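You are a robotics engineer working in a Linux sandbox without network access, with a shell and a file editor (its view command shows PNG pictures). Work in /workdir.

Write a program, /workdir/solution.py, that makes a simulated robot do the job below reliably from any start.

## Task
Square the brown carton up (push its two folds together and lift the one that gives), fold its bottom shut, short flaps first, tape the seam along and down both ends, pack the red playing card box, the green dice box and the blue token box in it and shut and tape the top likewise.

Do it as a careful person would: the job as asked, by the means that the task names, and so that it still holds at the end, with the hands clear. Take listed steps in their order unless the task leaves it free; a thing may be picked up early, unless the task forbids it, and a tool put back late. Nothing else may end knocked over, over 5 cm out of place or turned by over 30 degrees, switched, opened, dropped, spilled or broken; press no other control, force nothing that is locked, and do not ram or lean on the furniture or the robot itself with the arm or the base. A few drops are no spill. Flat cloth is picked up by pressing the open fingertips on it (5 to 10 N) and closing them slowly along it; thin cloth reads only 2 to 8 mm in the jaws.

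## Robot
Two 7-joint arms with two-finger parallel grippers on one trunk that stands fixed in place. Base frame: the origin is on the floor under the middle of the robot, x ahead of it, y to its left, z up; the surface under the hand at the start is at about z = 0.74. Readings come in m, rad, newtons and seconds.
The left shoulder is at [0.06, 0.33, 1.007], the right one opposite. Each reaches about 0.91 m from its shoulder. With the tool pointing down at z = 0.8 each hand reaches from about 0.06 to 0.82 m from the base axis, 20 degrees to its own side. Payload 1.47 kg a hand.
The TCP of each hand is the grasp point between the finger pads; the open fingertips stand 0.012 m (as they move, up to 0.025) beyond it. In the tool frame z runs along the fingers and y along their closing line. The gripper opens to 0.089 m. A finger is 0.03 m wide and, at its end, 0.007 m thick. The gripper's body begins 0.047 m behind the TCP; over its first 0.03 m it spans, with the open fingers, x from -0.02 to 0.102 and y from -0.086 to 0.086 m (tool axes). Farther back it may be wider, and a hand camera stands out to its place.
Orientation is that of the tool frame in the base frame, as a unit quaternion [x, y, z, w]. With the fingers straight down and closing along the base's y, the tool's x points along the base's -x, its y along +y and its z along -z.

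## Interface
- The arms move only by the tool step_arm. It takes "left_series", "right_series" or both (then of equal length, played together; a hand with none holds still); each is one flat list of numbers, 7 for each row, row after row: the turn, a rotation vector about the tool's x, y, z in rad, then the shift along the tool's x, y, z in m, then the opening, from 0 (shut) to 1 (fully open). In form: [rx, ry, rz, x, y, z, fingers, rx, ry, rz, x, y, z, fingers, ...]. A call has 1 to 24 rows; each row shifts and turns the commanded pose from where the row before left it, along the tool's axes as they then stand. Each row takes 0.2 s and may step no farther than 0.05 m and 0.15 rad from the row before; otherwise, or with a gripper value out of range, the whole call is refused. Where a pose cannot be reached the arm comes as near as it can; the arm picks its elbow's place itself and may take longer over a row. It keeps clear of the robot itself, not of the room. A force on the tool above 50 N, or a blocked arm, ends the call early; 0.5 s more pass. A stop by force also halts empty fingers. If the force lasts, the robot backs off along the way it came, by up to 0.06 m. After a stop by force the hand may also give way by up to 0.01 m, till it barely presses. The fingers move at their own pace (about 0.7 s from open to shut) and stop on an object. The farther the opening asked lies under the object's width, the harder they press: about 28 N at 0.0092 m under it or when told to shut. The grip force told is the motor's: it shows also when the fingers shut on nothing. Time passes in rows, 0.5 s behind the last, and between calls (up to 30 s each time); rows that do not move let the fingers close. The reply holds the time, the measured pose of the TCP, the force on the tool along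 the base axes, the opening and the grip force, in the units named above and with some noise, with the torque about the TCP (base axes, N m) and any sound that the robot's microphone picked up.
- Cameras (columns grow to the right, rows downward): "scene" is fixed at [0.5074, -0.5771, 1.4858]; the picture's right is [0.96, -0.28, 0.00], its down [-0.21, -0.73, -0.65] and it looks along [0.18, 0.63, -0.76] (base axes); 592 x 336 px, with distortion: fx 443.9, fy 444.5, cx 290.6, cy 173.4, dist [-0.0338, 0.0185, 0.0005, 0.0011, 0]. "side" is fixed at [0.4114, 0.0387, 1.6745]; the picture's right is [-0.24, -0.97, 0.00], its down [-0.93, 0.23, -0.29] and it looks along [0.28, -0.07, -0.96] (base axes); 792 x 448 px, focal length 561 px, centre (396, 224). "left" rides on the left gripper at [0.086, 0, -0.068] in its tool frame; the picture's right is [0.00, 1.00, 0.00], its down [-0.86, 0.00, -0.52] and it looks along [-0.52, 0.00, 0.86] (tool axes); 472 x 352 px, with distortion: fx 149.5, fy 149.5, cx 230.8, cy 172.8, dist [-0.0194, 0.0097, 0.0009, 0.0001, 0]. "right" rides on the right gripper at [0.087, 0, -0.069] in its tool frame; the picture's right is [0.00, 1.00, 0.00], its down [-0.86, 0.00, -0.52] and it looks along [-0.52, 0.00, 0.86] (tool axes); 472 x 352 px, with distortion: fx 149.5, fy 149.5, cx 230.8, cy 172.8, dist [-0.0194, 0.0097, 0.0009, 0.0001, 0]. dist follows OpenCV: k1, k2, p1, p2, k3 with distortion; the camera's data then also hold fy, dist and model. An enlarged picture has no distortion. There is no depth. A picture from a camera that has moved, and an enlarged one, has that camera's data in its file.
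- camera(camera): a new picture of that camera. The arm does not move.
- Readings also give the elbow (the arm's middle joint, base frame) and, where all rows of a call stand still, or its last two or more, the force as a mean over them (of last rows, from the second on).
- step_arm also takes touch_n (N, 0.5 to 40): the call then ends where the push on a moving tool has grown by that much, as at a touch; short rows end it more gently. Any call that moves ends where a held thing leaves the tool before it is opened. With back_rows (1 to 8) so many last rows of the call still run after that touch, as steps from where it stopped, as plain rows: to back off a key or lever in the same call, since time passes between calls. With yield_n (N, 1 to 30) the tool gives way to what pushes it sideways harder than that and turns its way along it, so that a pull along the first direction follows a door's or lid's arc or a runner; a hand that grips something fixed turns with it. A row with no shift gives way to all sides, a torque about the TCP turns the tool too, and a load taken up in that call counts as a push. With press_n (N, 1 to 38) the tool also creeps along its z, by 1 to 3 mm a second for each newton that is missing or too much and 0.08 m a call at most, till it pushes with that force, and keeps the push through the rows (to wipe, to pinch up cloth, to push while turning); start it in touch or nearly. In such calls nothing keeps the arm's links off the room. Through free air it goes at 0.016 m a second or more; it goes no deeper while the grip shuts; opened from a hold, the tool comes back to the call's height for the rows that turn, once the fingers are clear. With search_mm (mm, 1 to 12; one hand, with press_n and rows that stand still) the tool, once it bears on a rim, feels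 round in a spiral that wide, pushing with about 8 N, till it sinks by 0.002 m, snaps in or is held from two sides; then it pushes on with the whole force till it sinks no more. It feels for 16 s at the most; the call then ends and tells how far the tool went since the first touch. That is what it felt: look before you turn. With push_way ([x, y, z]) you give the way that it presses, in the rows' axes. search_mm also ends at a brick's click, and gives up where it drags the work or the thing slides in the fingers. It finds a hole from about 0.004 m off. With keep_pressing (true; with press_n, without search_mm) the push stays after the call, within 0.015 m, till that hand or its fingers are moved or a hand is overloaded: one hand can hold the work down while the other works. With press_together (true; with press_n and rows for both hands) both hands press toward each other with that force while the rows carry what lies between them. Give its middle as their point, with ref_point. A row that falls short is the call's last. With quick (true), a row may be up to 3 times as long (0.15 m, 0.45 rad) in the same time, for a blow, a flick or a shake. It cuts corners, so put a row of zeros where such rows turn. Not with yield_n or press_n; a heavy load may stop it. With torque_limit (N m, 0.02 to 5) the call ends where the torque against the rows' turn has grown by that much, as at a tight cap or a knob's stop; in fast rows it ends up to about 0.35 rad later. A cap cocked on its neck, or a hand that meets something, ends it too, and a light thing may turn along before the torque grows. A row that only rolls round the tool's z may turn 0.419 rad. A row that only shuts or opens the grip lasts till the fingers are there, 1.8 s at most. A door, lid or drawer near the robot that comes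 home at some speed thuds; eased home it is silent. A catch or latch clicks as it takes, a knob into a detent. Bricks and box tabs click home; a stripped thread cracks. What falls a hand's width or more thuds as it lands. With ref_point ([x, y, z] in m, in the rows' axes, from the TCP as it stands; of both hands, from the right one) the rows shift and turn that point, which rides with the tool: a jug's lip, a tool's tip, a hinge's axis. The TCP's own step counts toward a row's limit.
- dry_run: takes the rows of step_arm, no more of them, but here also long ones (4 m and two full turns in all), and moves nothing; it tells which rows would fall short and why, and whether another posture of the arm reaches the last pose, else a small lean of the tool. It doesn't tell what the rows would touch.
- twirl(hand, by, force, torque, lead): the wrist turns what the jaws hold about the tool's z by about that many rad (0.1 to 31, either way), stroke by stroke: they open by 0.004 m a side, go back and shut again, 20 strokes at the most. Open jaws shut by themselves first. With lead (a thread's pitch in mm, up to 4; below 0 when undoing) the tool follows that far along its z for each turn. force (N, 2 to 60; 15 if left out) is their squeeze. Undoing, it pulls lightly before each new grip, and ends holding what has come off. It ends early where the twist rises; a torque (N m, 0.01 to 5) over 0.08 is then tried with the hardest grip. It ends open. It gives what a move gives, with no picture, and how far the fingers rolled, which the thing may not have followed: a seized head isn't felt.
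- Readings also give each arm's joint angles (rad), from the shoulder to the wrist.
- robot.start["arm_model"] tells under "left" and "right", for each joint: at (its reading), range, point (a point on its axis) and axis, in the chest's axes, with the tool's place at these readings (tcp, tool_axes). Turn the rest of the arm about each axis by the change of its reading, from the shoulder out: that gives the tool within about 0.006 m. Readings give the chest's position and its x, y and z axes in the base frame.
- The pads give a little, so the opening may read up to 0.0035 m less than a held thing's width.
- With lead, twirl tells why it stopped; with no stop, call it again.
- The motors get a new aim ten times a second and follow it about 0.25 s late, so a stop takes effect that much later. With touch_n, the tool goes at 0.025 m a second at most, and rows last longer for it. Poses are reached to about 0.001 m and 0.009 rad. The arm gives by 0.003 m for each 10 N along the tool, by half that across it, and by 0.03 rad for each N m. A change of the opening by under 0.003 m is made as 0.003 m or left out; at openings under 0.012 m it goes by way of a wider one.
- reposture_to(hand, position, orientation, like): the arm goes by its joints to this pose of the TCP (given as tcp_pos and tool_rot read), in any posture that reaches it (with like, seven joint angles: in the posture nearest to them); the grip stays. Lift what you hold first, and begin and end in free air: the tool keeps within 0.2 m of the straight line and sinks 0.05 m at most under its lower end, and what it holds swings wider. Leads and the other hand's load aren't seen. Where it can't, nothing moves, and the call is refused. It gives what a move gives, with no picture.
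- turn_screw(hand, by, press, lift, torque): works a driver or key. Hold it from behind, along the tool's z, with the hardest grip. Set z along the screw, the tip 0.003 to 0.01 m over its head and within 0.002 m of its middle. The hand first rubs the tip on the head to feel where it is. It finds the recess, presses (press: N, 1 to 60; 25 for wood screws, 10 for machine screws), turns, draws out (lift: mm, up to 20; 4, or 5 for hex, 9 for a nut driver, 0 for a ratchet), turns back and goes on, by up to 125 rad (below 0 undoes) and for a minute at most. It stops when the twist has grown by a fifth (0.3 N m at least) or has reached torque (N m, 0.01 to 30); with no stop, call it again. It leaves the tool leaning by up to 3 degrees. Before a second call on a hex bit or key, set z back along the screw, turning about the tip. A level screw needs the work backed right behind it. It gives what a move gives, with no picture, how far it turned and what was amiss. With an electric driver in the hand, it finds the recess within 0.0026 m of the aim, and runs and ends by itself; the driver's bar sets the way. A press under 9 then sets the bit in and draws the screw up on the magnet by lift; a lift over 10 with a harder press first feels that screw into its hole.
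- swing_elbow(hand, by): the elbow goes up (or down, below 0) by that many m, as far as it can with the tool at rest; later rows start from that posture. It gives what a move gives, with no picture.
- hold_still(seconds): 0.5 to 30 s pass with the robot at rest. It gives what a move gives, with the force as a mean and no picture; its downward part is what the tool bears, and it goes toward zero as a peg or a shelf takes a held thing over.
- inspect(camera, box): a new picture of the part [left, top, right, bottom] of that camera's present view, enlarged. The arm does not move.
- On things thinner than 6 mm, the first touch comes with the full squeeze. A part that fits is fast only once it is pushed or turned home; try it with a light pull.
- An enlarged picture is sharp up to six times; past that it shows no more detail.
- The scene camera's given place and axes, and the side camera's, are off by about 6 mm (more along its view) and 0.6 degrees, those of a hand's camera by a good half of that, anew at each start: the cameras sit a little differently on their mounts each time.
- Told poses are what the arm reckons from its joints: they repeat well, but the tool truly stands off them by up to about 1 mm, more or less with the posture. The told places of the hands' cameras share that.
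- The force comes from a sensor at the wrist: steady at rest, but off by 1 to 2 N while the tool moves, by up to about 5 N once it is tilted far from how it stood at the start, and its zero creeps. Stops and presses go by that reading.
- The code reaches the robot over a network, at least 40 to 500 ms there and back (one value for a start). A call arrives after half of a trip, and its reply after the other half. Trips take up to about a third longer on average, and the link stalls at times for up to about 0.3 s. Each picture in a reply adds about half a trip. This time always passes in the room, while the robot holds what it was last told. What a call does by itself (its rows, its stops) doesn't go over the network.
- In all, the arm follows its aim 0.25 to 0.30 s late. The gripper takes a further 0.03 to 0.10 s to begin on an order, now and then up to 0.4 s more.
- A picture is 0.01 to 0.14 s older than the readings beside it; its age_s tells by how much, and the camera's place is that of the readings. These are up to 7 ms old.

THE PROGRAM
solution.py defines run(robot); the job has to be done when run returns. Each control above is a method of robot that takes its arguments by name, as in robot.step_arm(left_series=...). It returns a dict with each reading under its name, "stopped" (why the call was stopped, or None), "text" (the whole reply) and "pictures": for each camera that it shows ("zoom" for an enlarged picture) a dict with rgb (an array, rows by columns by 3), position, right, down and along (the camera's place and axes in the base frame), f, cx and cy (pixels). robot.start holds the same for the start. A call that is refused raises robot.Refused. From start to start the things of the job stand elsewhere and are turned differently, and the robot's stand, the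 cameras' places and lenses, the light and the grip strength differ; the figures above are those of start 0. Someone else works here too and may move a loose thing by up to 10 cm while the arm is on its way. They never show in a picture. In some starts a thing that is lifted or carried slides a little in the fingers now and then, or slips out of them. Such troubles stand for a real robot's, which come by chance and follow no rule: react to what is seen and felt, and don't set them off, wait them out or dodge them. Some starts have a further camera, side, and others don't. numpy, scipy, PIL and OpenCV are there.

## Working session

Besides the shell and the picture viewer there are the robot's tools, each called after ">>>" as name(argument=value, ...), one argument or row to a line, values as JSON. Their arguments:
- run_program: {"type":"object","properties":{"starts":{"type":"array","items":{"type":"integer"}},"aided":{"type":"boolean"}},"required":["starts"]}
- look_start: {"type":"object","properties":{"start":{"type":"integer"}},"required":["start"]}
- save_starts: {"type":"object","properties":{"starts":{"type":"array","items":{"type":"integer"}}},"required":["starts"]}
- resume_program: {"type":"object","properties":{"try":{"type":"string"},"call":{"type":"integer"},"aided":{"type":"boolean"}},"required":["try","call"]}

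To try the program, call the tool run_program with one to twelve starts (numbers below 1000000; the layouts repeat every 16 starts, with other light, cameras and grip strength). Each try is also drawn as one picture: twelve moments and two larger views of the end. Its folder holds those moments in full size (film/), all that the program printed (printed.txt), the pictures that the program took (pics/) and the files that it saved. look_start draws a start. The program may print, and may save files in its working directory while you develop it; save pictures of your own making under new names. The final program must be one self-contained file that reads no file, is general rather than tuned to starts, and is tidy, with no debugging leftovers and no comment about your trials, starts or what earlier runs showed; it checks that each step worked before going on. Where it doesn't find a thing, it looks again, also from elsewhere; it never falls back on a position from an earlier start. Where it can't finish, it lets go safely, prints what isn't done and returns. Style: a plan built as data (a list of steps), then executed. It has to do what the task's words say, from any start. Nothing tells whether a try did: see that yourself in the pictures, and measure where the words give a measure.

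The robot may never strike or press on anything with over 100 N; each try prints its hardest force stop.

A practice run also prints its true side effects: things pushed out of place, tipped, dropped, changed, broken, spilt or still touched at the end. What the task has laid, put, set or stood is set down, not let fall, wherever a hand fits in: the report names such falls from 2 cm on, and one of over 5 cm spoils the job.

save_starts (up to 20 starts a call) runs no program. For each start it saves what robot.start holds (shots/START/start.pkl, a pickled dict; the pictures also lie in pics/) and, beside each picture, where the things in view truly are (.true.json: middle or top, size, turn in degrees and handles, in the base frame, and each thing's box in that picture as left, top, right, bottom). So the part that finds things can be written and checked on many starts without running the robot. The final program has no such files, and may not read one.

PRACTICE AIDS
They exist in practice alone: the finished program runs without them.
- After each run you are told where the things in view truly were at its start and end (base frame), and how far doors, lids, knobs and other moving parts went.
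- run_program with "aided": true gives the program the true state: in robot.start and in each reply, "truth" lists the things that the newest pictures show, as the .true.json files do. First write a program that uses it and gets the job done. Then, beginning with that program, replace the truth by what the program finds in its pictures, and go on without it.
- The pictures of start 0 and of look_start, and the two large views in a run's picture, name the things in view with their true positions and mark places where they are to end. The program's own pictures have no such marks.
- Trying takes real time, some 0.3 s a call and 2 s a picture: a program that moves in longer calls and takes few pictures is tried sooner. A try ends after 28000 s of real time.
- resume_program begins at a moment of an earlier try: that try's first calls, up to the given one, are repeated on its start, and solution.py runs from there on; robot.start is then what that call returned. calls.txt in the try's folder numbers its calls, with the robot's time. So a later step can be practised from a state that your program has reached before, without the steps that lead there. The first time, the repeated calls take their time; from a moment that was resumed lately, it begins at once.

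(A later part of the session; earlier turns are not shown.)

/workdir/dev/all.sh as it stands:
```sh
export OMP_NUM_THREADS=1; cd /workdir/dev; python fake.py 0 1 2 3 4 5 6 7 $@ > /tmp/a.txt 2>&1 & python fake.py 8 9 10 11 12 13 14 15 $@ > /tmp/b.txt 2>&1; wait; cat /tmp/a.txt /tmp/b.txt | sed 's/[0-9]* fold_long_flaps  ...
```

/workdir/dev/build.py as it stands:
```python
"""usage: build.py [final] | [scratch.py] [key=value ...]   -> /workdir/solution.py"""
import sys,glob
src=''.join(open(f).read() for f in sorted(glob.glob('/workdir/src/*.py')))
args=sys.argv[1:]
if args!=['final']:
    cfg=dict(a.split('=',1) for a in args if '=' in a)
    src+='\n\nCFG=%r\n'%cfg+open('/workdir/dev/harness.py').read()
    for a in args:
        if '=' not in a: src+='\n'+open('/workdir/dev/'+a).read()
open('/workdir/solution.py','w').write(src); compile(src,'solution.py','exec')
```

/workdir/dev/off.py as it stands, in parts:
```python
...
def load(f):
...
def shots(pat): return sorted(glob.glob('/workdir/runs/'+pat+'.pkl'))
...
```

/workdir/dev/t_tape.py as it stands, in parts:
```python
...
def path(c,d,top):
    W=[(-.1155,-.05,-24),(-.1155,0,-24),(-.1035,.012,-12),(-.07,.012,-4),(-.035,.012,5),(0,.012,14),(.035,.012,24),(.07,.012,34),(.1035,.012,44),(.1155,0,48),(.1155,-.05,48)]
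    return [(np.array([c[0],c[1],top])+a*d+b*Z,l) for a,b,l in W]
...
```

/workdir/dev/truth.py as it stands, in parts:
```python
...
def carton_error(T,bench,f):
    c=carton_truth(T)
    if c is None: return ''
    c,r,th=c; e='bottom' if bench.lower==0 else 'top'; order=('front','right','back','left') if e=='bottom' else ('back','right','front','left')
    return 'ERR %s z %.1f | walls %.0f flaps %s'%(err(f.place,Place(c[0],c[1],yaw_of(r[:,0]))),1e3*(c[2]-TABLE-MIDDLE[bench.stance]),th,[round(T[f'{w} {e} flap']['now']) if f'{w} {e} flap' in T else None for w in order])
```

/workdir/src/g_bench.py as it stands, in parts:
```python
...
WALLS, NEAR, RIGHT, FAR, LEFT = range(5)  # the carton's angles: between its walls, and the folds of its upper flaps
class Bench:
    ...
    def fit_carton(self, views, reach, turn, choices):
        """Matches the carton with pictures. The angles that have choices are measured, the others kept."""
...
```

```bash
cd /workdir; cat dev/fake.py dev/off.py dev/truth.py; time bash dev/all.sh
```

```text
"""kinematic dry run: python fake.py layouts [v] [stop=n]"""
from off import *
import traceback
L=pickle.load(open('/workdir/dev/layouts.pkl','rb'))
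START=pickle.load(open('/workdir/shots/9/start.pkl','rb'))
WEIGHT=np.ones(7); LOGS=[]; VERB='v' in sys.argv
class Fake:
    class Refused(Exception): pass
    def __init__(s):
        s.start=START; s.rep=[]; s.arms={h:Arm(h,START['arm_model'][h],np.array(START['chest position'])) for h in HANDS}
        s.q={h:np.array(START[h+'_joint angles']) for h in HANDS}; s.g=dict(left=1,right=1); s.t=0
        s.cmd={h:s.arms[h].forward(s.q[h])[:2] for h in HANDS}; s.start=dict(START,**s.reply())
    def reply(s,text=''):
        r=dict(t=s.t,text=text,stopped=None)
        for h in HANDS:
            p,R=s.arms[h].forward(s.q[h])[:2]
            r.update({h+'_tcp_pos':p,h+'_tool_rot':Rotation.from_matrix(R).as_quat(),h+'_wrist_force':np.zeros(3),h+'_gripper_width':s.g[h]*FULL_OPENING,h+'_joint angles':s.q[h]})
        return r
    def where(s): return '>'.join([f.name for f in traceback.extract_stack() if f.filename=='<string>' and f.name not in('play','move','call','shift','grip','perform','<lambda>')])
    def note(s,h):
        a=s.arms[h]; q=s.q[h]; p,R,P,_=a.forward(q)
        LOGS.append(dict(w=s.w,h=h,q=q,sw=a.swivel(q),P=P,pose=Pose(p,R,s.g[h]),room=np.minimum(q-a.limits[:,0],a.limits[:,1]-q)))
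        if s.check: s.check(LOGS[-1])
    check=None
    def step_arm(s,**a):
        rows={h:np.reshape(a[h+'_series'],(-1,7)) for h in HANDS if h+'_series' in a}; s.w=s.where()
        for i in range(len(next(iter(rows.values())))):
            s.t+=.2
            for h,r in rows.items():
                p,R=s.cmd[h]; p,R=s.cmd[h]=p+R@r[i,3:6],R@turn_matrix(r[i,:3]); s.g[h]+=np.clip(r[i,6]-s.g[h],-.28,.28); arm=s.arms[h]; q=s.q[h]
                for k in range(25):
                    pos,rot,P,A=arm.forward(q); e=np.r_[p-pos,turn_vector(R@rot.T)]
                    if np.linalg.norm(e)<2e-4: break
                    J=np.vstack([np.cross(A,pos-P).T,A.T])*WEIGHT; dq=WEIGHT*(J.T@np.linalg.solve(J@J.T+1e-4*np.eye(6),e))
                    q=np.clip(q+dq*min(1,.1/abs(dq).max()),arm.limits[:,0],arm.limits[:,1])
                s.q[h]=q; s.note(h)
                if np.linalg.norm(e)>.004:
                    print('   SHORT',s.w,h,np.round(q,1)); s.cmd[h]=(pos,rot); return s.reply('out of reach')
        s.t+=.7; s.say(rows); return s.reply()
    def say(s,hs):
        if VERB: print(s.w,*['%s sw%.0f %s'%(h[0],s.arms[h].swivel(s.q[h]),np.round(s.q[h],1)) for h in hs])
    def reposture_to(s,hand,position,orientation,like):
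        s.w=s.where(); q0=s.q[hand]; s.rep.append(s.w.split('>')[0][:6]+hand[0].upper())
        for k in np.linspace(0,1,9)[1:]: s.q[hand]=q0+k*(np.array(like)-q0); s.note(hand)
        s.cmd[hand]=s.arms[hand].forward(s.q[hand])[:2]; s.t+=3; s.say([hand]); return s.reply()
def layout(n):
    l=L[n]; b=Bench(Rig(Fake())); b.front=Place(*l['front']); b.places={k:Place(*l[k]) for k in('leaflet','gun','carton',*BOXES)}
    b.places['carton']=b.carton._replace(yaw=wrap(b.carton.yaw+90)-90); b.leftmost=max(b.front.local(b.places[k].at())[1] for k in BOXES); return b
Bench.sight_carton=lambda *a,**k:True; Bench.sight=lambda *a,**k:True; Rig.picture=lambda *a,**k:None
def _bear(s,poses_at,gap,*a): s.move(**poses_at(max(gap,-.004))); return gap
Rig.bear=_bear
Bench.in_hand=lambda s,hand,g: Pose((TABLE*Z-g.pos)@g.rot,g.rot.T,s.rig.aim[hand].grip)
class Loud(list):
    def __contains__(s,x): return True
def _force(s,hand):
    f=sys._getframe(1)
    if f.f_code.co_name=='roll_along': l=f.f_locals; return 6.5*(Z*cos(l['facing'])+l['place'].along*sin(l['facing']))
    return np.zeros(3)
Rig.force=_force
def segd(a,b,c,d):
    A=np.linspace(a,b,8);B=np.linspace(c,d,8); return np.linalg.norm(A[:,None]-B,axis=-1).min()
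def dry(n,stop=99):
    b=layout(n); b.rig.sounds=Loud(); b.rig.reading.update(left_grasp_force=20,right_grasp_force=20); last={}; worst={}; T=[b.rig.robot.t]
    def flag(k,e,v,lim):
        key=(e['w'].split('>')[0]+('>'+e['w'].split('>')[-1] if '>' in e['w'] else ''),e['h'][0],k)
        if v<lim: worst[key]=min(worst.get(key,9e9),v)
    def check(e):
        h=e['h']; last[h]=e; P=e['P']; o=last.get(HANDS[h=='left'])
        flag('J%d'%(e['room'].argmin()+1),e,e['room'].min(),.12); flag('sw-',e,e['sw'],-35); flag('sw+',e,-e['sw'],-100)
        arm=np.concatenate([np.linspace(P[3],P[5],6),np.linspace(P[5],e['pose'].pos-.15*e['pose'].rot[:,2],4)])
        flag('armz',e,arm[:,2].min()-TABLE,.12); flag('mast',e,np.linalg.norm(arm[:,:2]-(-.1,0),axis=1).min(),.2)
        flag('armleaf',e,clearance(arm,b.blocks('leaflet')),.06)
        pts=hand_points(round(float(e['pose'].grip),1))[::5]@e['pose'].rot.T+e['pose'].pos
        if b.rig.holding[h]=='gun':
            g=on_gun(Place(0,0,0)); gp=(edge_points(stood(gun_blocks(),Place(0,0,0)),.02)-g.pos)@g.rot@e['pose'].rot.T+e['pose'].pos; pts=np.r_[pts,gp]
            if 'repost' in e['w']: flag('guncarton',e,clearance(gp,b.blocks('carton')),.04); flag('gunlow',e,gp[:,2].min()-TABLE,.12)
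        e['pts']=pts
        for k in b.places:
            if k in b.packed or k==b.rig.holding[h] or k=='gun' and 'gun' in e['w'] or k in cur.arguments: continue
            if k=='carton' and not any(w in e['w'] for w in('repost','approach','stand_by','gun','pack')) or k=='carton' and 'rise' in e['w']: continue
            flag(k,e,clearance(pts,b.blocks(k)),.008 if k!='carton' else .003)
        if o:
            flag('hands',e,min(clearance(pts,hand_blocks(o['pose'])),clearance(o['pts'],hand_blocks(e['pose']))),.008)
            flag('arms',e,min(segd(P[i],P[j],o['P'][k],o['P'][l]) for i,j in((1,3),(3,5),(5,6)) for k,l in((1,3),(3,5),(5,6))),.13)
    next(b.overviews()); b.rig.robot.check=check; out=[]
    for i,cur in list(enumerate(PLAN))[2:stop]:
        try: cur.action(b,*cur.arguments)
        except Failure as e: out.append('%d FAIL %s'%(i,e)); b.rig.holding=dict.fromkeys(HANDS); stop=0
        out+=['%d %s %s %s %.3g'%(i,*k,v) for k,v in worst.items()]; worst.clear()
        if not stop: break
    print('L%d'%n,np.round(b.carton,2),'t%.0f'%b.rig.robot.t,'rep',','.join(b.rig.robot.rep),'\n   ',' | '.join(out))
if __name__=='__main__':
    stop=[int(a[5:]) for a in sys.argv if a.startswith('stop=')]
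    for n in [int(a) for a in sys.argv[1:] if a.isdigit()] or range(16): dry(n,*stop)
"""offline helpers: from off import *"""
import glob,pickle,time,sys
exec(''.join(open(f).read() for f in sorted(glob.glob('/workdir/src/*.py'))))
exec(open('/workdir/dev/truth.py').read())
_h=open('/workdir/dev/harness.py').read(); exec(_h[_h.index('def rich'):_h.index('def fresh')])
np.set_printoptions(precision=4, suppress=True, linewidth=170)
def load(f):
    d=rich(pickle.load(open(f,'rb')))
    if 'bench' in d:
        b=Bench(None); b.__dict__.update(d['bench']); d['bench']=b; return d
    V=[]
    for v in d['views']:
        w=View(v['rgb'],v['position'],v['axes'],v['focal'],v['centre']-0.5,hand_blocks(Pose(*v['pose']))[1:])
        w.pose=Pose(*v['pose']); w.hand=v.get('hand'); V.append(w)
    d['views']=V; return d
def shots(pat): return sorted(glob.glob('/workdir/runs/'+pat+'.pkl'))
def tplace(T,k):
    if k=='flat':
        if 'brown carton' in T: k='brown carton'
        else:
            p=Place(*T['inside']['top'][:2],T['inside']['yaw']); return p.shifted(0,0.0395)
    k=NAMES.get(k,k)
    return Place(*T[k]['centre'][:2],T[k]['yaw'])
def draw(view,o=None,place=None,angles=None,k=1,col=(0,255,255)):
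    im=cv2.resize(np.ascontiguousarray(view.rgb[...,::-1]).astype(np.uint8),None,fx=k,fy=k,interpolation=cv2.INTER_CUBIC)
    if o is not None:
        B,P,_=o.placed(place,o.angles if angles is None else angles)
        for p in view.project(P[view.shows(P,B)]): cv2.circle(im,tuple(int(x) for x in np.round(((p+0.5)*k-0.5)*16)),16,col,-1,cv2.LINE_AA,4)
    return im
def mont(ims,cols=2,out='/workdir/m.png'):
    h=max(i.shape[0] for i in ims); w=max(i.shape[1] for i in ims); R=(len(ims)+cols-1)//cols; M=np.zeros((h*R,w*cols,3),np.uint8)
    for n,i in enumerate(ims): M[n//cols*h:n//cols*h+i.shape[0],n%cols*w:n%cols*w+i.shape[1]]=i
    cv2.imwrite(out,M)
def show_fit(d,k=1,fit=None):
    b=d['bench']; f=fit or d['fit']; a=b.angles.copy(); a[list(d['args'][2])]=f.angles
    o=Outline(lambda:carton_blocks(b.stance,a[0],a[1:],b.lower))
    return [draw(v,o,f.place,k=k) for v in d['views']]
cv2.setNumThreads(1)
NAMES={'red':'red playing card box','green':'green dice box','blue':'blue token box','gun':'red tape gun'}
def err(a,b,per=360): return '%.1f %.1f %.1f'%(1e3*(a.x-b.x),1e3*(a.y-b.y),wrap(a.yaw-b.yaw,per))
def carton_truth(T):
    """centre, axes (u, v, h toward the top) and wall angle"""
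    th=T['left wall']['now'] if 'left wall' in T else T['right wall']['now'] if 'right wall' in T else 180-T['back wall']['now'] if 'back wall' in T else None
    if th is None: return None
    W=carton_blocks('upright',th)[:4]; A=[];B=[]
    for w,k,blk in zip(('front','right','back','left'),('brown carton','right wall','back wall','left wall'),W):
        c=blk.centre*(1,1,0)
        if k in T: A.append(c); B.append(T[k]['centre'])
        for e,s in(('top',-1),('bottom',1)):
            if f'{w} {e} flap' in T: A.append(c+s*blk.half[2]*Z); B.append(T[f'{w} {e} flap']['pivot'])
    if len(A)<4: return None
    A=np.array(A);B=np.array(B); r=Rotation.align_vectors(B-B.mean(0),A-A.mean(0))[0].as_matrix()
    return B.mean(0)-r@A.mean(0),r,th
def carton_error(T,bench,f):
    c=carton_truth(T)
    if c is None: return ''
    c,r,th=c; e='bottom' if bench.lower==0 else 'top'; order=('front','right','back','left') if e=='bottom' else ('back','right','front','left')
    return 'ERR %s z %.1f | walls %.0f flaps %s'%(err(f.place,Place(c[0],c[1],yaw_of(r[:,0]))),1e3*(c[2]-TABLE-MIDDLE[bench.stance]),th,[round(T[f'{w} {e} flap']['now']) if f'{w} {e} flap' in T else None for w in order])
L0 [  0.52  -0.2  -84.  ] t529 rep rollL,tapeR,tapeL,rollL,rollL,rollR,tapeR,tapeL,tapeL,returnR 
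    14 pack l carton -0.0017 | 15 pack l carton 0.00173 | 20 tape>reposture l carton 2.76e-05
L1 [  0.46  -0.19 -75.6 ] t523 rep rollL,rollR,rollL,tapeR,returnR,rollL,rollR,rollL,rollL,rollR,rollL,fold_lL,tapeR,tapeL,tapeL,returnR 
    9 tape>roll_along r arms 0.115 | 14 pack l carton -0.00166 | 20 tape l sw+ -110 | 20 tape>reposture l sw+ -105
   SHORT tape left [ 0.2  1.6  2.3  0.5  1.7 -1.5 -1.1]
L2 [  0.49  -0.15 -76.8 ] t497 rep rollL,rollL,returnR,rollL,rollL,rollL,rollL,spreadR,packL,take_gR,tapeR,tapeL 
    9 tape>roll_along r arms 0.0959 | 9 tape r arms 0.124 | 14 pack l carton -0.00167 | 15 pack l carton 0.00214 | 20 FAIL a hand cannot reach its place | 20 tape l sw+ -133
L3 [  0.47  -0.28 -84.  ] t526 rep rollL,tapeR,returnR,rollL,rollL,packR 
    14 pack r carton -0.00167 | 
L4 [  0.46  -0.21 -76.8 ] t513 rep rollL,rollL,tapeR,rollL,rollL,rollL,rollL,returnR 
    9 tape>roll_along r arms 0.113 | 12 roll r gun 0.000394 | 14 pack l carton -0.00171 | 
L5 [  0.46  -0.33 -88.8 ] t548 rep squareR,rollL,tapeR,tapeL,tapeL,returnR,rollL,rollR,rollL,packR,take_gR,tapeR,tapeL,tapeL,returnR 
    9 tape>reposture l carton -0.00165 | 9 tape>reposture l J7 0.0892 | 9 tape>approach l J7 0.0892 | 9 tape l J7 0.0501 | 14 pack r carton -0.00166 | 20 tape>reposture l carton -0.0013 | 20 tape>reposture l J7 0.0536 | 20 tape>approach l J7 0.0536 | 20 tape l J7 0.0202
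L6 [  0.47  -0.27 -82.8 ] t540 rep rollL,take_gR,returnR,rollL,rollR,rollL,packR,packR 
    12 roll l green 0.00714 | 14 pack>reposture r carton -0.00139 | 14 pack r carton -0.00166 | 
L7 [  0.46  -0.23 -78.  ] t598 rep make_rL,squareR,rollL,rollL,rollL,rollL,rollL,rollL,returnR 
    2 clear_work_place>slide_box l red -0.00444 | 2 clear_work_place>slide_box l green -0.00472 | 14 pack l carton -0.00166 | 15 pack l carton 0.00168 | 16 pack l carton -0.00118 | 
L8 [  0.49  -0.28 -86.4 ] t573 rep rollL,take_gR,tapeL,tapeL,returnR,rollL,rollL,rollR,packR,tapeL,tapeL 
    9 tape>reposture l carton -0.00113 | 9 tape>reposture l J7 0.108 | 9 tape>approach l J7 0.108 | 9 tape l J7 0.0733 | 14 pack r carton -0.00166 | 20 tape>reposture l carton -0.00097 | 20 tape>reposture l J7 0.073 | 20 tape>approach l J7 0.073 | 20 tape l J7 0.041
L9 [  0.5   -0.24 -84.  ] t541 rep rollL,take_gR,tapeL,tapeL,returnR,rollL,rollL,take_gR,tapeL,tapeL 
    9 tape>approach r J7 0.0398 | 9 tape>reposture l J7 0.0817 | 9 tape>approach l J7 0.0817 | 9 tape l J7 0.041 | 9 tape r J7 0 | 14 pack r carton -0.00166 | 16 pack l carton 0.00182 | 20 tape>approach r J7 0.0398 | 20 tape>reposture l carton -0.000916 | 20 tape>reposture l J7 0.0413 | 20 tape>approach l J7 0.0414 | 20 tape l J7 0 | 20 tape r J7 0
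L10 [  0.48  -0.25 -81.6 ] t366 rep rollL,fold_sL,tapeR,returnR,rollL,rollL,packL,packR 
    14 pack l carton -0.00148 | 16 FAIL a hand cannot reach its place
L11 [  0.47  -0.25 -80.4 ] t305 rep make_rR,rollL,rollL,rollL,rollR,rollL 
    9 tape>roll_along r arms 0.107 | 14 FAIL a hand cannot reach its place
L12 [  0.47  -0.2  -76.8 ] t539 rep make_rR,rollL,rollL,rollL,rollR,rollL,rollL,rollL,spreadR,take_gR,tapeR,tapeL,tapeL,returnR,returnR 
    9 tape>roll_along r arms 0.11 | 14 pack l carton -0.00167 | 20 tape l sw+ -128 | 20 tape l arms 0.112 | 20 tape r arms 0.128 | 20 tape>reposture l sw+ -121
L13 [  0.46  -0.24 -79.2 ] t317 rep rollL,rollR,rollL,rollL,rollL,rollL,rollL 
    12 roll l green 0.00714 | 14 FAIL a hand cannot reach its place
L14 [  0.46  -0.19 -75.6 ] t521 rep rollL,rollL,take_gR,tapeR,returnR,rollL,rollL,rollL,rollL,tapeL,tapeL,returnR 
    9 tape>roll_along r arms 0.0818 | 9 tape r arms 0.11 | 9 tape l arms 0.12 | 14 pack l carton -0.00167 | 20 tape l sw+ -110 | 20 tape>reposture l sw+ -105
L15 [  0.51  -0.24 -86.4 ] t535 rep make_rR,rollL,take_gR,tapeR,tapeL,returnR,returnR,rollL,rollL,packR,take_gR,tapeR,tapeL,returnR,returnR 
    5 roll>reposture l blue -0.0105 | 8 take_gun r carton -0.000961 | 9 tape>reposture l carton -0.00164 | 10 return_gun r carton -0.000915 | 14 pack r carton -0.00166 | 16 pack l carton 0.00189 | 20 tape>reposture l carton 0.00154 | 20 tape r J7 0
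real	1m34.231s
user	3m1.630s
sys	0m0.511s
```

```bash
cd /workdir/dev; ls ../runs/041_start9/; cat > /tmp/t.py <<'E'
import sys; sys.path.insert(0,'/workdir/dev')
from off import *
for f in shots('041_start9/shot_00[67]*carton'):
    d=load(f); b=d['bench']; t=time.time()
    fit=b.fit_carton(d['views'],0.02,12,{WALLS:np.arange(2,120,6)})
    print(f[-20:],np.round(fit.place,3),fit.angles,round(fit.support,2),carton_error(d['T'],b,fit),round(time.time()-t,1))
E
python /tmp/t.py; rm -f st/*.st; cd ..; python dev/build.py tries=1 stop=8
```

```text
calls.txt
film
film.png
log.txt
pics
printed.txt
shot_0022_gun.pkl
shot_0023_red.pkl
shot_0024_green.pkl
shot_0025_blue.pkl
shot_0028_carton.pkl
shot_0031_carton.pkl
shot_0040_carton.pkl
shot_0042_carton.pkl
shot_0045_carton.pkl
shot_0048_carton.pkl
shot_0065_carton.pkl
shot_0068_carton.pkl
shot_0071_carton.pkl
solution.py
shot_0065_carton.pkl [  0.502  -0.178 -88.727] [81.0945] 0.63 ERR 0.1 0.7 0.4 z -0.7 | walls 81 flaps [0, 0, 0, 0] 3.5
shot_0068_carton.pkl [  0.502  -0.178 -88.783] [81.0173] 0.62 ERR 0.1 0.7 0.3 z -0.7 | walls 81 flaps [0, 0, 0, 0] 3.9
shot_0071_carton.pkl [  0.502  -0.18  -88.757] [80.9707] 0.73 ERR 0.2 -1.1 0.4 z -0.7 | walls 81 flaps [0, 0, 0, 0] 3.9
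```

>>> run_program(
  starts=[9],
  aided=true,
)

```text
start 9: the program ran to its end; ended at 152 s after 88 calls; force stops 0; side effects: none; picture: runs/042_start9/film.png
truly, at the start (base frame, m): brown carton middle [0.554, -0.09, 0.742], turned -97.0 degrees; red playing card box middle [0.437, 0.085, 0.75], turned 177.0 degrees; brown carton inside top [0.515, -0.085, 0.813], turned -97.0 degrees; green dice box middle [0.586, 0.078, 0.758], turned -167.0 degrees; blue token box middle [0.704, 0.138, 0.756], turned 75.0 degrees; brown carton back wall middle [0.536, -0.229, 0.751], turned to 178.0 degrees (shut 90.0, open 0.0); brown carton back bottom flap middle [0.455, -0.219, 0.751], turned to 0.0 degrees (shut 90.0, open 0.0); brown carton back top flap middle [0.616, -0.24, 0.751], turned to 0.0 degrees (shut 90.0, open 0.0); brown carton right top flap middle [0.609, -0.269, 0.744], turned to -0.0 degrees (shut 90.0, open 0.0); brown carton left wall middle [0.558, -0.06, 0.748], turned to 2.0 degrees (shut 90.0, open 0.0); brown carton front bottom flap middle [0.473, -0.08, 0.742], turned to 0.0 degrees (shut 90.0, open 0.0); brown carton front top flap middle [0.635, -0.101, 0.742], turned to 0.0 degrees (shut 90.0, open 0.0); brown carton left bottom flap middle [0.481, -0.05, 0.748], turned to 0.0 degrees (shut 90.0, open 0.0); brown carton left top flap middle [0.635, -0.07, 0.748], turned to 0.0 degrees (shut 90.0, open 0.0); red tape gun middle [0.72, -0.455, 0.769], turned -10.0 degrees; valve spool middle [0.561, -0.615, 0.764], turned -87.0 degrees
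truly, at the end (base frame, m): brown carton middle [0.423, -0.269, 0.856], turned -81.0 degrees; red playing card box middle [0.437, 0.085, 0.75], turned 177.0 degrees; green dice box middle [0.586, 0.078, 0.758], turned -167.0 degrees; blue token box middle [0.704, 0.138, 0.756], turned 75.0 degrees; brown carton right bottom flap middle [0.508, -0.342, 0.928], turned to 33.7 degrees (shut 90.0, open 0.0); brown carton back bottom flap middle [0.566, -0.253, 0.938], turned to 0.0 degrees (shut 90.0, open 0.0); brown carton front bottom flap middle [0.423, -0.269, 0.938], turned to -0.1 degrees (shut 90.0, open 0.0); brown carton left bottom flap middle [0.483, -0.195, 0.895], turned to 95.4 degrees (shut 90.0, open 0.0); brown carton right wall middle [0.51, -0.361, 0.856], turned to 87.2 degrees (shut 90.0, open 0.0); brown carton left wall middle [0.479, -0.16, 0.856], turned to 87.2 degrees (shut 90.0, open 0.0); brown carton back wall middle [0.566, -0.253, 0.856], turned to 92.8 degrees (shut 90.0, open 0.0); brown carton right top flap middle [0.51, -0.361, 0.779], turned to -0.0 degrees (shut 90.0, open 0.0); brown carton left top flap middle [0.479, -0.16, 0.779], turned to -0.0 degrees (shut 90.0, open 0.0); brown carton back top flap middle [0.565, -0.253, 0.775], turned to 0.9 degrees (shut 90.0, open 0.0); brown carton front top flap middle [0.423, -0.269, 0.775], turned to 0.5 degrees (shut 90.0, open 0.0); red tape gun middle [0.72, -0.455, 0.769], turned -10.0 degrees
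truly, parts that move: brown carton back wall turns from 90 (shut) to 0 (open) degrees: 178 at the start, 45 to 178 on the way, 92.8 at the end; brown carton back bottom flap turns from 90 (shut) to 0 (open) degrees: 0 at the start, 0 to 0 on the way, 0 at the end; brown carton back top flap turns from 90 (shut) to 0 (open) degrees: 0 at the start, 0 to 1.4 on the way, 0.9 at the end; brown carton right top flap turns from 90 (shut) to 0 (open) degrees: -0 at the start, -0 to -0 on the way, -0 at the end; brown carton left wall turns from 90 (shut) to 0 (open) degrees: 2 at the start, 2 to 135 on the way, 87.2 at the end; brown carton front bottom flap turns from 90 (shut) to 0 (open) degrees: 0 at the start, -0.1 to 0 on the way, -0.1 at the end; brown carton front top flap turns from 90 (shut) to 0 (open) degrees: 0 at the start, -0.1 to 0.5 on the way, 0.5 at the end; brown carton left bottom flap turns from 90 (shut) to 0 (open) degrees: 0 at the start, 0 to 171.6 on the way, 95.4 at the end
fold the bottom's short flaps: a short flap has sprung back too far
GAVE UP 6 fold the bottom's short flaps
0@0 1@14 2@22 3@22 4@35 5@57 6@77 t 151 real 363
```

```bash
cd /workdir; sed -n '/===== 4/,$p' runs/042_start9/log.txt | cut -c1-260
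```

```text
35 ===== 4 square the carton
36 t56 square>view_carton>stand_by L F[0.5 0.2 0. ] w88.3 e0.6 sw-3 q[0.3 0.9 1.9] R F[ 0.4 -0.3  0.1] w88.3 e0.2 sw-1 q[0.3 1.1 1.2] 
38 FIT lying n2 at [  0.502  -0.239 -89.136] sup 0.68 {} ERR 0.5 0.4 0.0 z -67.3 | walls 2 flaps [0, 0, 0, 0] 0.3s
39 t58 square>approach L F[ 0.  -0.1  0.2] w0.0 e1.1 sw-5 q[0.2 0.9 2.2] R F[ 0.2 -0.3  0.1] w0.0 e0.9 sw-5 q[0.3 1.  1.1] 
41 FIT lying n2 at [  0.502  -0.239 -89.106] sup 0.69 {} ERR 0.7 1.0 0.1 z -67.3 | walls 2 flaps [0, 0, 0, 0] 0.3s
42 t62 square L F[ 0.8 -0.6  1.8] w0.0 e1.4 sw-6 q[0.3 0.7 2.1] R F[ 0.  -0.3  0. ] w0.0 e1.4 sw-17 q[0.7 0.7 0.8] 
43 t64 square>break_folds>bear L F[-2.6 10.4  3.3] w0.0 e5.0 sw-6 q[0.3 0.7 2.1] R F[ 0.1 -8.2  0.1] w0.0 e6.6 sw-17 q[0.7 0.7 0.8] 
44 t66 square>break_folds L F[-2.2 11.5  3.4] w0.0 e6.2 sw-6 q[0.3 0.7 2.1] R F[ -0.1 -10.   -0.1] w0.0 e8.1 sw-16 q[0.6 0.7 0.8] 
45 t68 square>break_folds>bear L F[-5.9 31.  10.5] w0.0 e20.5 sw-7 q[0.3 0.7 2.1] R F[ -0.5 -28.3   3.1] w0.0 e20.9 sw-16 q[0.6 0.7 0.9] 
46 t70 square>break_folds L F[1.3 6.8 1.2] w0.0 e4.4 sw-6 q[0.3 0.7 2.1] R F[-0.4 -7.5  1.8] w0.0 e5.9 sw-12 q[0.4 0.8 1. ] 
47 t76 square L F[ 0.4  5.5 -0.8] w0.0 e2.5 sw4 q[0.8 0.4 1.6] R F[-2.2 -1.6 10.6] w0.0 e5.2 sw1 q[-0.   0.9  1.7] 
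48 t77 square L F[ 0.2  4.7 -1. ] w0.0 e2.0 sw4 q[0.8 0.4 1.5] R F[-1.9 -1.   9.8] w0.0 e4.8 sw1 q[-0.   0.9  1.7] 
49 t78 square R F[-2.3 -0.8 11.8] w0.0 e6.7 sw1 q[-0.   0.9  1.7] 
50 t81 square L F[-0.4  0.7 -1.9] w0.0 e1.3 sw-0 q[0.6 0.9 1.6] 
51 t84 square R F[ -7.1 -13.8  45.5] w0.0 e23.8 sw-7 q[0.2 0.8 1.8] 
52 t90 square R F[-1.4  0.3  4.5] w0.0 e1.1 sw1 q[-0.   0.9  1.7] 
53 t92 square R F[-0.2  0.3  0. ] w0.0 e1.3 sw2 q[-0.   1.   1.7] 
54 t93 square>view_carton>stand_by R F[-0.1  0.3 -0.1] w0.0 e1.5 sw3 q[-0.1  1.   1.7] 
55 t94 square>view_carton>stand_by L F[ 0.3  1.1 -1.9] w88.8 e1.2 sw1 q[0.2 1.  1.9] R F[ 0.6  0.1 -0.3] w88.3 e1.7 sw7 q[0.2 1.1 1.4] 
57 FIT lying n2 at [  0.5    -0.181 -88.756] sup 0.66 {0: 85} ERR 0.0 -0.6 0.2 z -0.2 | walls 84 flaps [0, 0, 0, 0] 4.0s
57 ===== 5 stand it bottom up
58 t100 roll>view_carton>stand_by L F[-0.3  0.4 -2. ] w88.8 e1.1 sw1 q[0.2 0.9 1.9] R F[0.2 0.1 0.4] w88.3 e1.2 sw7 q[0.2 1.1 1.4] 
60 FIT lying n2 at [  0.5    -0.18  -88.899] sup 0.66 {} ERR 0.6 0.2 0.0 z -0.2 | walls 84 flaps [0, 0, 0, 0] 0.4s
61 t105 roll>approach>reposture L F[-0.4  0.6 -1.3] w88.8 e49.7 sw-0 q[-0.9 -0.8 -0.6] 
62 t107 roll>approach L F[-0.3  0.8 -1.4] w48.8 e0.7 sw-0 q[-1.  -0.8 -0.5] R F[ 1.  -0.5  1.3] w48.3 e1.5 sw56 q[0.1 0.5 0.7] 
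63 t108 roll L F[ 0.   0.5 -1.1] w48.8 e0.5 sw0 q[-0.7 -1.  -0.8] R F[ 1.3 -0.6  1.1] w48.3 e1.7 sw57 q[0.1 0.3 0.6] 
65 FIT lying n2 at [  0.499  -0.181 -88.708] sup 0.66 {} ERR -0.6 -0.6 0.2 z -0.2 | walls 84 flaps [0, 0, 0, 0] 0.4s
66 t111 roll L F[-0.5  0.8 -1.3] w48.8 e0.2 sw3 q[-0.5 -1.1 -1. ] R F[ 1.  -0.6  1.3] w48.3 e1.3 sw60 q[0.1 0.  0.4] 
67 t113 roll>bear L F[-0.9  8.2  1.3] w49.7 e4.6 sw3 q[-0.5 -1.  -1. ] R F[ 0.6 -8.2 -0.3] w48.8 e7.1 sw60 q[ 0.1 -0.   0.5] 
68 t119 roll L F[-0.7 10.   0.2] w49.7 e4.4 sw0 q[-2.1 -1.3  1.9] R F[ 0.9 -9.5 -0.7] w48.8 e6.2 sw40 q[-0.   1.8  1.7] 
69 t120 roll L F[-1.2 10.7  0. ] w49.7 e4.3 sw1 q[-2.1 -1.4  2.1] R F[ -0.1 -11.1  -0.3] w48.8 e6.0 sw43 q[-0.1  1.9  1.8] 
70 t122 roll L F[-1.6 10.2  2.1] w49.7 e3.9 sw1 q[-2.1 -1.4  2.1] R F[ -0.1 -12.    0.4] w48.8 e6.6 sw44 q[-0.1  1.9  1.8] 
71 t123 roll L F[-0.3  0.4  0.3] w57.5 e1.3 sw10 q[-2.2 -1.3  2.1] R F[-1.  -1.2 -0.2] w58.0 e1.7 sw44 q[-0.1  1.9  1.8] 
72 t125 roll L F[-0.1  0.7  0.2] w48.8 e0.5 sw8 q[-2.2 -1.4  2. ] R F[-1.1 -1.2  0. ] w48.8 e0.7 sw46 q[-0.1  2.3  1.8] 
73 t127 roll>view_carton>stand_by L F[0.3 0.1 0.3] w48.8 e0.6 sw6 q[-2.2 -1.4  2.2] R F[-1.  -1.1 -0.1] w48.8 e0.9 sw40 q[0.  2.2 1.8] 
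74 t130 roll>view_carton>stand_by L F[ 0.2 -0.5 -0.6] w48.8 e59.4 sw35 q[-0.4  1.2  2.4] 
75 t133 roll>view_carton>stand_by L F[ 0.2  0.1 -0.6] w88.8 e0.6 sw36 q[-0.4  1.2  2.4] R F[-0.7  0.4 -1.4] w88.8 e1.2 sw-4 q[0.3 1.5 1.1] 
77 FIT on flaps n2 at [  0.495  -0.23  -82.571] sup 0.71 {0: 90} ERR 0.3 0.3 0.2 z -0.2 | walls 90 flaps [0, 0, 0, 0] 1.9s
77 ===== 6 fold the bottom's short flaps
78 t137 fold_short_flaps>view_carton>stand_by L F[ 0.1 -0.1 -0.8] w88.8 e0.6 sw35 q[-0.4  1.2  2.4] R F[-0.9  0.5 -1.1] w88.8 e1.4 sw-3 q[0.3 1.4 1.1] 
80 FIT on flaps n2 at [  0.495  -0.23  -82.57 ] sup 0.72 {} ERR 0.2 0.3 0.2 z -0.2 | walls 90 flaps [0, 0, 0, 0] 0.4s
81 t139 fold_short_flaps>approach L F[ 0.1 -0.1 -0.6] w0.0 e0.9 sw41 q[-0.5  1.1  2.1] R F[-0.6  0.4 -1.1] w0.0 e0.7 sw3 q[0.3 1.4 1.2] 
82 t141 fold_short_flaps L F[ 0.3 -0.2 -0.6] w0.0 e1.4 sw40 q[-0.6  0.9  2.2] R F[-0.8  0.3 -1.2] w0.0 e0.6 sw10 q[0.2 1.2 1.2] 
83 t145 fold_short_flaps L F[  7.1 -32.2  19.8] w0.0 e31.8 sw42 q[-0.7  1.   2.3] R F[-9.7 41.4 19. ] w0.0 e27.0 sw7 q[-0.   0.9  1.5] 
84 t148 fold_short_flaps L F[ 0.4  0.2 -0.1] w0.0 e0.8 sw41 q[-0.6  1.   2.2] R F[-0.9  0.5 -1.3] w0.0 e0.6 sw-8 q[0.5 1.3 1.1] 
85 t149 fold_short_flaps>view_carton>stand_by L F[-0.1  0.2 -0.7] w0.0 e0.6 sw41 q[-0.6  1.1  2.2] R F[-0.5  0.5 -1.3] w0.0 e0.4 sw-11 q[0.5 1.4 1.1] 
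86 t151 fold_short_flaps>view_carton>stand_by L F[-0.1  0.  -0.8] w88.3 e1.2 sw34 q[-0.4  1.2  2.4] R F[-0.9  0.6 -1.4] w88.3 e1.1 sw-3 q[0.3 1.5 1.1] 
88 FIT on flaps n2 at [  0.495  -0.258 -81.103] sup 0.67 {2: 33, 4: 95} ERR 0.2 2.4 -0.0 z -0.2 | walls 87 flaps [0, 34, 0, 95] 1.2s
```

View /workdir/runs/042_start9/film.png

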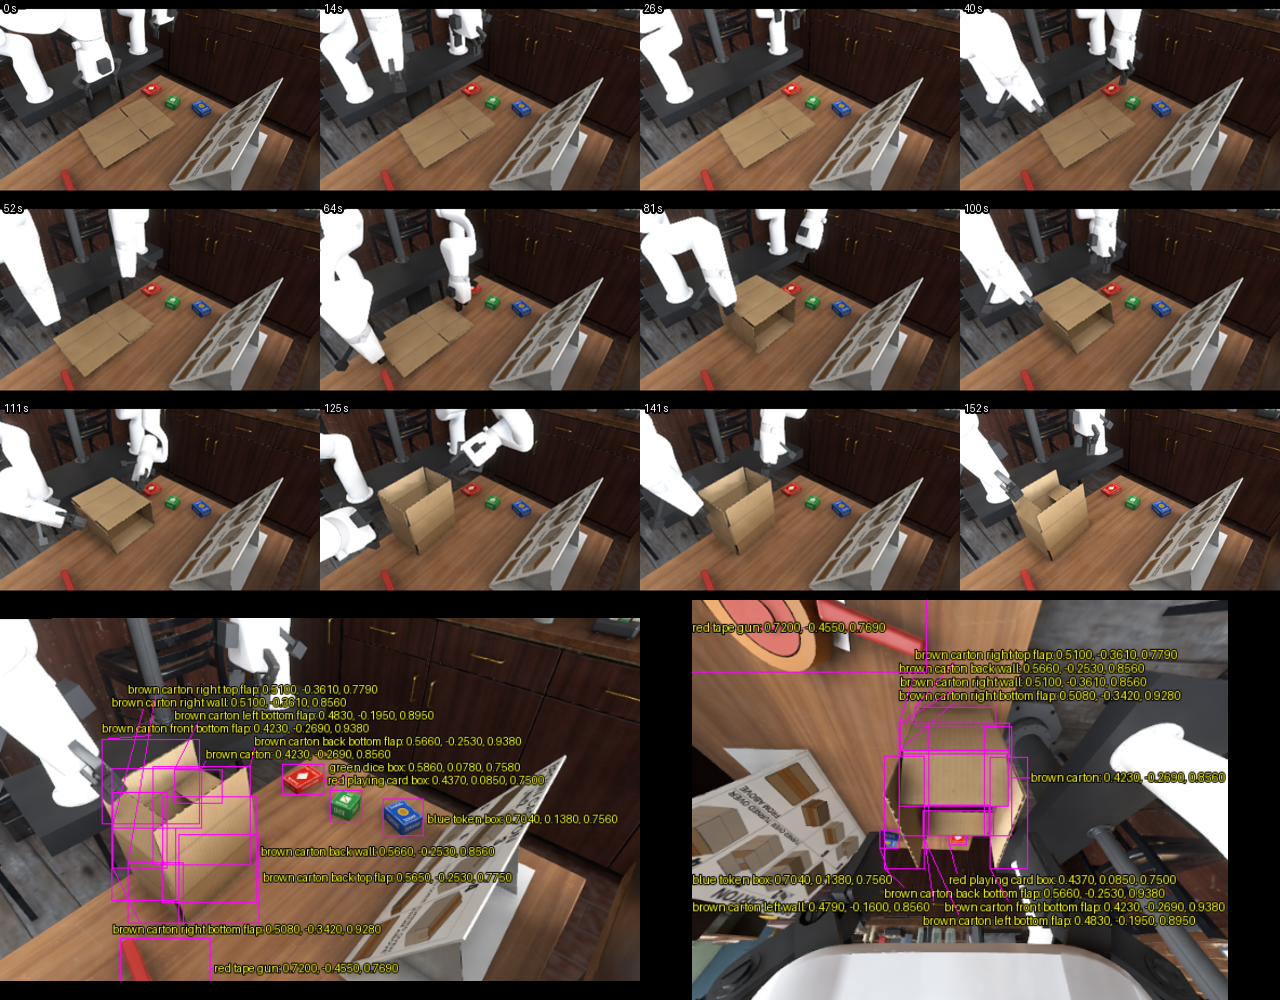

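```bash
cd /workdir; cat dev/sk.py | cut -c1-220
```

```text
from lib import *
def cs(a): return np.cos(np.radians(a)),np.sin(np.radians(a))
def cpose(b):
    """carton centre, u, v, h from the truth"""
    T=b.truth; c=lambda k:np.array(T[k]['centre']); ts=b.mem.get('seen',{})
    new=max(ts.values()); fresh=[k for k in T if ts.get(k)==new]
    L={'brown carton':(0,-.07175,0),'back wall':(0,.07175,0),'left wall':(-.10175,0,0),'right wall':(.10175,0,0)}
    A=[];B=[]
    for k,p in L.items():
        if k in fresh: A.append(p); B.append(c(k))
    for w,(a,v,hh) in dict(front=(0,-.07175,.0455),back=(0,.07175,.0455),left=(-.10175,0,.041),right=(.10175,0,.041)).items():
        for e,s in(('top',1),('bottom',-1)):
            k=f'{w} {e} flap'
            if k in fresh: A.append((a,v,s*hh)); B.append(T[k]['pivot'])
    A=np.array(A)*[1,1,-1]; B=np.array(B); r=Rot.align_vectors(B-B.mean(0),A-A.mean(0))[0].as_matrix()
    cc=B.mean(0)-r@A.mean(0); res=np.abs(A@r.T+cc-B).max()
    if res>0.004: print('   cpose residual',res,len(A))
    return cc,r[:,0],r[:,1],-r[:,2]
def flaps(b,e=None):
    ts=b.mem['seen']; new=max(ts.values())
    return ' '.join(f"{k[:1]}{k.split()[1][0]}={t['now']}{'' if ts[k]==new else '?'}" for k,t in sorted(b.truth.items()) if 'now' in t and k!='back wall' and k!='right wall' and (e is None or e in k or 'wall' in k))
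def show(b,tag,e=None):
    c,u,v,h=cpose(b)
    print(b.n,tag,'L',np.round(b.force('left'),1),'R',np.round(b.force('right'),1),'c',np.round(c,3),'yaw %.1f'%np.degrees(np.arctan2(u[1],u[0])),'h',np.round(h,2),flaps(b,e),(b.last['stopped'] or '')[:50])
def tipz(g): return 0.0245-0.0122*g**2
def roll(b,c,u,half,z0,z1,ang,c1=None,beta=35,az0=None,g=0.65,reach=(0.116,0.0735),bite=0.004):
    """squeeze across u (pointing to the right hand) and roll the top away from the robot by ang"""
    f=np.cross(Z,u); az0=-ang/2 if az0 is None else az0; c=np.array([c[0],c[1],TABLE+z0]); c1=c if c1 is None else c1
    def hands(cc,az,gap,g=g):
        e=Z*cs(az)[0]+f*cs(az)[1]; out={}
        for hd,s in(('left',-1),('right',1)):
            R=framex(-s*u*cs(beta)[0]-e*cs(beta)[1],e); out[hd]=(cc+s*u*(half+gap)-R@np.array([0.015,0,tipz(g)]),R,g)
        return out
    def go(seq,**k): return b.go(left=[x['left'] for x in seq],right=[x['right'] for x in seq],**k)
    go([hands(c+0.12*Z,az0,0.06)]); b.st('pre'); go([hands(c,az0,0.025)],step=0.03); go([hands(c,az0,0.002),hands(c,az0,-bite)],step=0.006,hold=1); show(b,'squeezed')
    seq=[hands(c+0.015*Z,az0,-bite)]
    for a in np.linspace(0,ang,13)[1:]:
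        k=a/ang; zz=max(z0*cs(a)[0]+z1*cs(a)[1],0)+0.015 if ang<=90 else 0.16
        cc=c*(1-k)+c1*k; seq.append(hands(np.array([cc[0],cc[1],TABLE+zz]),az0+a,-bite))
    go(seq,step=0.02,turn=0.14); show(b,'rolled')
    c1=np.array([c1[0],c1[1],TABLE+z1]); go([hands(c1,az0+ang,-bite)],step=0.004,hold=1); show(b,'down')
    b.strict=False; go([hands(c1,az0+ang,0.004,g+.1)],step=0.004); b.strict=True; go([hands(c1,az0+ang,0.03),hands(c1+0.1*Z,az0+ang,0.07)],step=0.02); show(b,'free')
def flap_tool(c,out,half,zh,phi,r,tilt,g,gap=0.0):
    """finger pressing the flap whose hinge is at c+half*out, height zh, folded in by phi"""
    co,si=cs(phi); along=Z*co-out*si; n=out*co+Z*si
    R=framex(-Z*cs(tilt)[0]-out*cs(tilt)[1],out)
    tip=np.array([c[0],c[1],zh])+half*out+r*along+n*(0.00175+gap+0.015*abs(R[:,0]@n))
    return tip-R[:,2]*tipz(g),R,g
TAU=35
def gunG(d,lean):
    g=-(Z*cs(lean)[0]+d*cs(lean)[1]); w=-np.cross(d,Z); return np.column_stack([g,np.cross(w,g),w])
def gun_hand(G,roller):
    g,w=G[:,0],G[:,2]
    return np.array(roller)+G@(GRIP-ROLLER), framex(-w*cs(TAU)[0]+g*cs(TAU)[1],g)
def gun_pose(roller,d,lean): return gun_hand(gunG(d,lean),roller)
def take_gun(b):
    T=b.truth['red tape gun']; g=hdir(T['yaw']); G=np.column_stack([g,np.cross(Z,g),Z]); C=np.array(T['centre']); b.mem['gun']=(C,G)
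    p,R=gun_hand(G,C+G@ROLLER)
    b.go(right=(p+0.15*Z,R,0.6)); b.go(right=(p,R,0.6),step=0.02); b.jaw(right=0)
    b.rel('right',0.02*Z,step=0.01); b.rel('right',0.23*Z); print('gun',b.truth['red tape gun'], b.last['right_torque'],b.last['right_grasp_force'],b.q('right'))
def long_tool(c,out,side,zh,phi,r,off,gap=0.0,lean=30):
    co,si=cs(phi); along=Z*co-out*si; n=out*co+Z*si
    R=framex(-Z*cs(lean)[0]-side*cs(lean)[1],out*np.sign(out[0]))
    tip=np.array([c[0],c[1],zh])+0.07175*out+off*side+r*along+n*(0.00175+gap+0.015*abs(R[:,0]@n)+0.006*abs(R[:,1]@n))
    return tip-R[:,2]*0.0245,R,0
def fold_long(b,c,u,zh,e):
    f=np.cross(Z,u)
    def both(phi,gap=0,r=0.05,rl=None,lead=0): return dict(left=long_tool(c,-f,-u,zh,phi,rl or r,0.035,gap),right=long_tool(c,f,u,zh,min(90,phi+lead),r,0.025,gap))
    def go(S,**k): b.go(left=[s['left'] for s in S],right=[s['right'] for s in S],**k)
    go([both(0,0.03,0.14)]); go([both(0,0.015)],step=0.03)
    for a0,a1 in((0,30),(30,60),(60,80)):
        go([both(a) for a in np.arange(a0,a1+1,10)],step=0.01,hold=2); show(b,a1,e)
    go([both(83,rl=0.06,lead=7),both(87,rl=0.0715,lead=7),both(90,-0.002,rl=0.0715)],step=0.006,hold=2); show(b,'shut',e)
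    b.rel('left',-0.005*Z,step=0.003,hold=2); show(b,'press',e)
    b.rel('right',0.1*Z+0.05*u); show(b,'right off',e)

# ---- context 3
def hull(g):
    w=0.0444*g; t=tipz(g)
    return np.array([(sx*0.015,sy*(w+y),t-z) for sx in(1,-1) for sy in(1,-1) for y,z in((0,0),(0.006,0),(0.0125,0.009))])
def touch(R,g,pt,n,gap=0.0):
    P=hull(g)@R.T; h=P@n; m=h.min(); w=np.exp(-(h-m)/0.002); q=w@P/w.sum()
    return np.array(pt)-q+n*(q@n-m+gap),R,g
def lean(out,t): return framex(-Z*cs(t)[0]-out*cs(t)[1],out)
def on_flap(c,out,half,zh,phi,r,R,g,gap=0.0,off=0):
    co,si=cs(phi); return touch(R,g,np.array([c[0],c[1],zh])+half*out+r*(Z*co-out*si)+off,out*co+Z*si,0.00175+gap)
def two(b,S,**k): return b.go(left=[s['left'] for s in S],right=[s['right'] for s in S],**k)
def yawof(u): return np.degrees(np.arctan2(u[1],u[0]))
def roll2(b,c,y0,z0,c1,y1,z1,ang,half=0.1035,beta=35,g=0.65,bite=0.004):
    az0=-ang/2
    def hands(k,z,gap,g=g):
        u=hdir(y0+(y1-y0)*k); f=np.cross(Z,u); az=az0+ang*k; cc=np.r_[np.array(c[:2])*(1-k)+np.array(c1[:2])*k,TABLE+z]
        e=Z*cs(az)[0]+f*cs(az)[1]; out={}
        for hd,s in(('left',-1),('right',1)):
            R=framex(-s*u*cs(beta)[0]-e*cs(beta)[1],e); out[hd]=(cc+s*u*(half+gap)-R@np.array([0.015,0,tipz(g)]),R,g)
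        return out
    two(b,[hands(0,z0+.12,0.06),hands(0,z0,0.025)]); two(b,[hands(0,z0,0.002),hands(0,z0,-bite)],step=0.006,hold=1); show(b,'squeezed','x')
    two(b,[hands(k,z0*cs(90*k)[0]+z1*cs(90*k)[1]+0.015,-bite) for k in np.linspace(0,1,13)],step=0.02,turn=0.14)
    two(b,[hands(1,z1,-bite)],step=0.004,hold=1)
    b.strict=False; two(b,[hands(1,z1,0.004,g+.1)],step=0.004); b.strict=True; two(b,[hands(1,z1,0.03),hands(1,z1+.1,0.07)],step=0.02); show(b,'free','x')
def fold_short(b,c,u,zh,e):
    def both(phi,gap=0,r=0.045):
        t=np.interp(phi,[90,150],[20,10]); return {h:on_flap(c,s*u,0.10175,zh,phi,r,lean(s*u,t),0.45,gap) for h,s in(('left',-1),('right',1))}
    two(b,[both(0,0.02,0.1),both(0,0.01)])
    two(b,[both(a) for a in range(0,166,11)],step=0.012,hold=1); show(b,'short in',e)
    two(b,[both(a) for a in range(155,79,-15)]+[both(70,0.05)],step=0.012); show(b,'short out',e)
def crease_long(b,c,u,zh,e):
    f=np.cross(Z,u)
    def both(phi,gap=0,r=0.045): return {h:on_flap(c,s*f,0.07175,zh,phi,r,lean(s*u,32),0,gap) for h,s in(('left',-1),('right',1))}
    two(b,[both(0,0.02,0.11),both(0,0.012)])
    for a0,a1 in((0,50),(50,90)): two(b,[both(a) for a in range(a0,a1+1,10)],step=0.01,hold=2); show(b,a1,e)
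    two(b,[both(a) for a in range(80,29,-10)]+[both(30,0.02,0.1)],step=0.012); show(b,'long out',e)
def hold_seam(b,c,u,top,e,s=-0.06,t=25):
    R=lean(-u,t); at=lambda z,g:touch(R,g,np.array([c[0],c[1],top+z])+s*u,Z)
    b.go(left=[at(0.09,0.75),at(0.045,0.75)]); b.go(left=[at(0.02,0.65),at(0.0,0.5)],step=0.005,hold=1); show(b,'seam',e)
    b.go(left=[at(-0.002,0.3),at(-0.003,0.2)],step=0.005,hold=3); show(b,'seam2',e)
def grab_gun(b,tau=46,gg=-0.055):
    T=b.truth['red tape gun']; g=hdir(T['yaw']); n=np.cross(Z,g); C=np.array(T['centre']); G=np.column_stack([g,n,Z]); b.mem['gun']=(C,G)
    R=framex(-Z*cs(tau)[0]+g*cs(tau)[1],g); p=C+G@np.array([gg,-0.016,0.0025]); b.mem['gunpick']=(p,R)
    b.go(right=[(p+0.12*Z,R,0.55),(p+0.02*Z,R,0.55)]); b.go(right=(p,R,0.55),step=0.005,hold=2); sg(b,'at'); b.jaw(right=0)
    b.rel('right',0.03*Z,step=0.006); sg(b,'lift'); b.rel('right',0.22*Z); sg(b,'up')
def sg(b,tag):
    t=b.truth['red tape gun']; print(b.n,tag,t['centre'],t['tilt'],t['handles'],b.force('right'),b.last['right_torque'],b.last['right_grasp_force'],b.width('right'),np.round(b.q('right'),1))
def inhand(b):
    """gun axes and roller in the tool frame"""
    t=b.truth['red tape gun']; p,R=b.pose('right'); C=R.T@(np.array(t['centre'])-p); H=R.T@(np.array(t['handles'][0])-p)
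    g=unit((C-H)*[1,0,1]); n=np.array([0,-1.,0]); G=np.column_stack([g,n,np.cross(g,n)])
    print('   inhand tau %.1f'%np.degrees(np.arctan2(g[2],g[0])),'C',C,'H',H,'grip',-G.T@C); return G,C+G@ROLLER
def gun_at(b,roller,d,l):
    Gh,rh=b.mem['inhand']; R=gunG(d,l)@Gh.T; return np.array(roller)-R@rh,R,0
```

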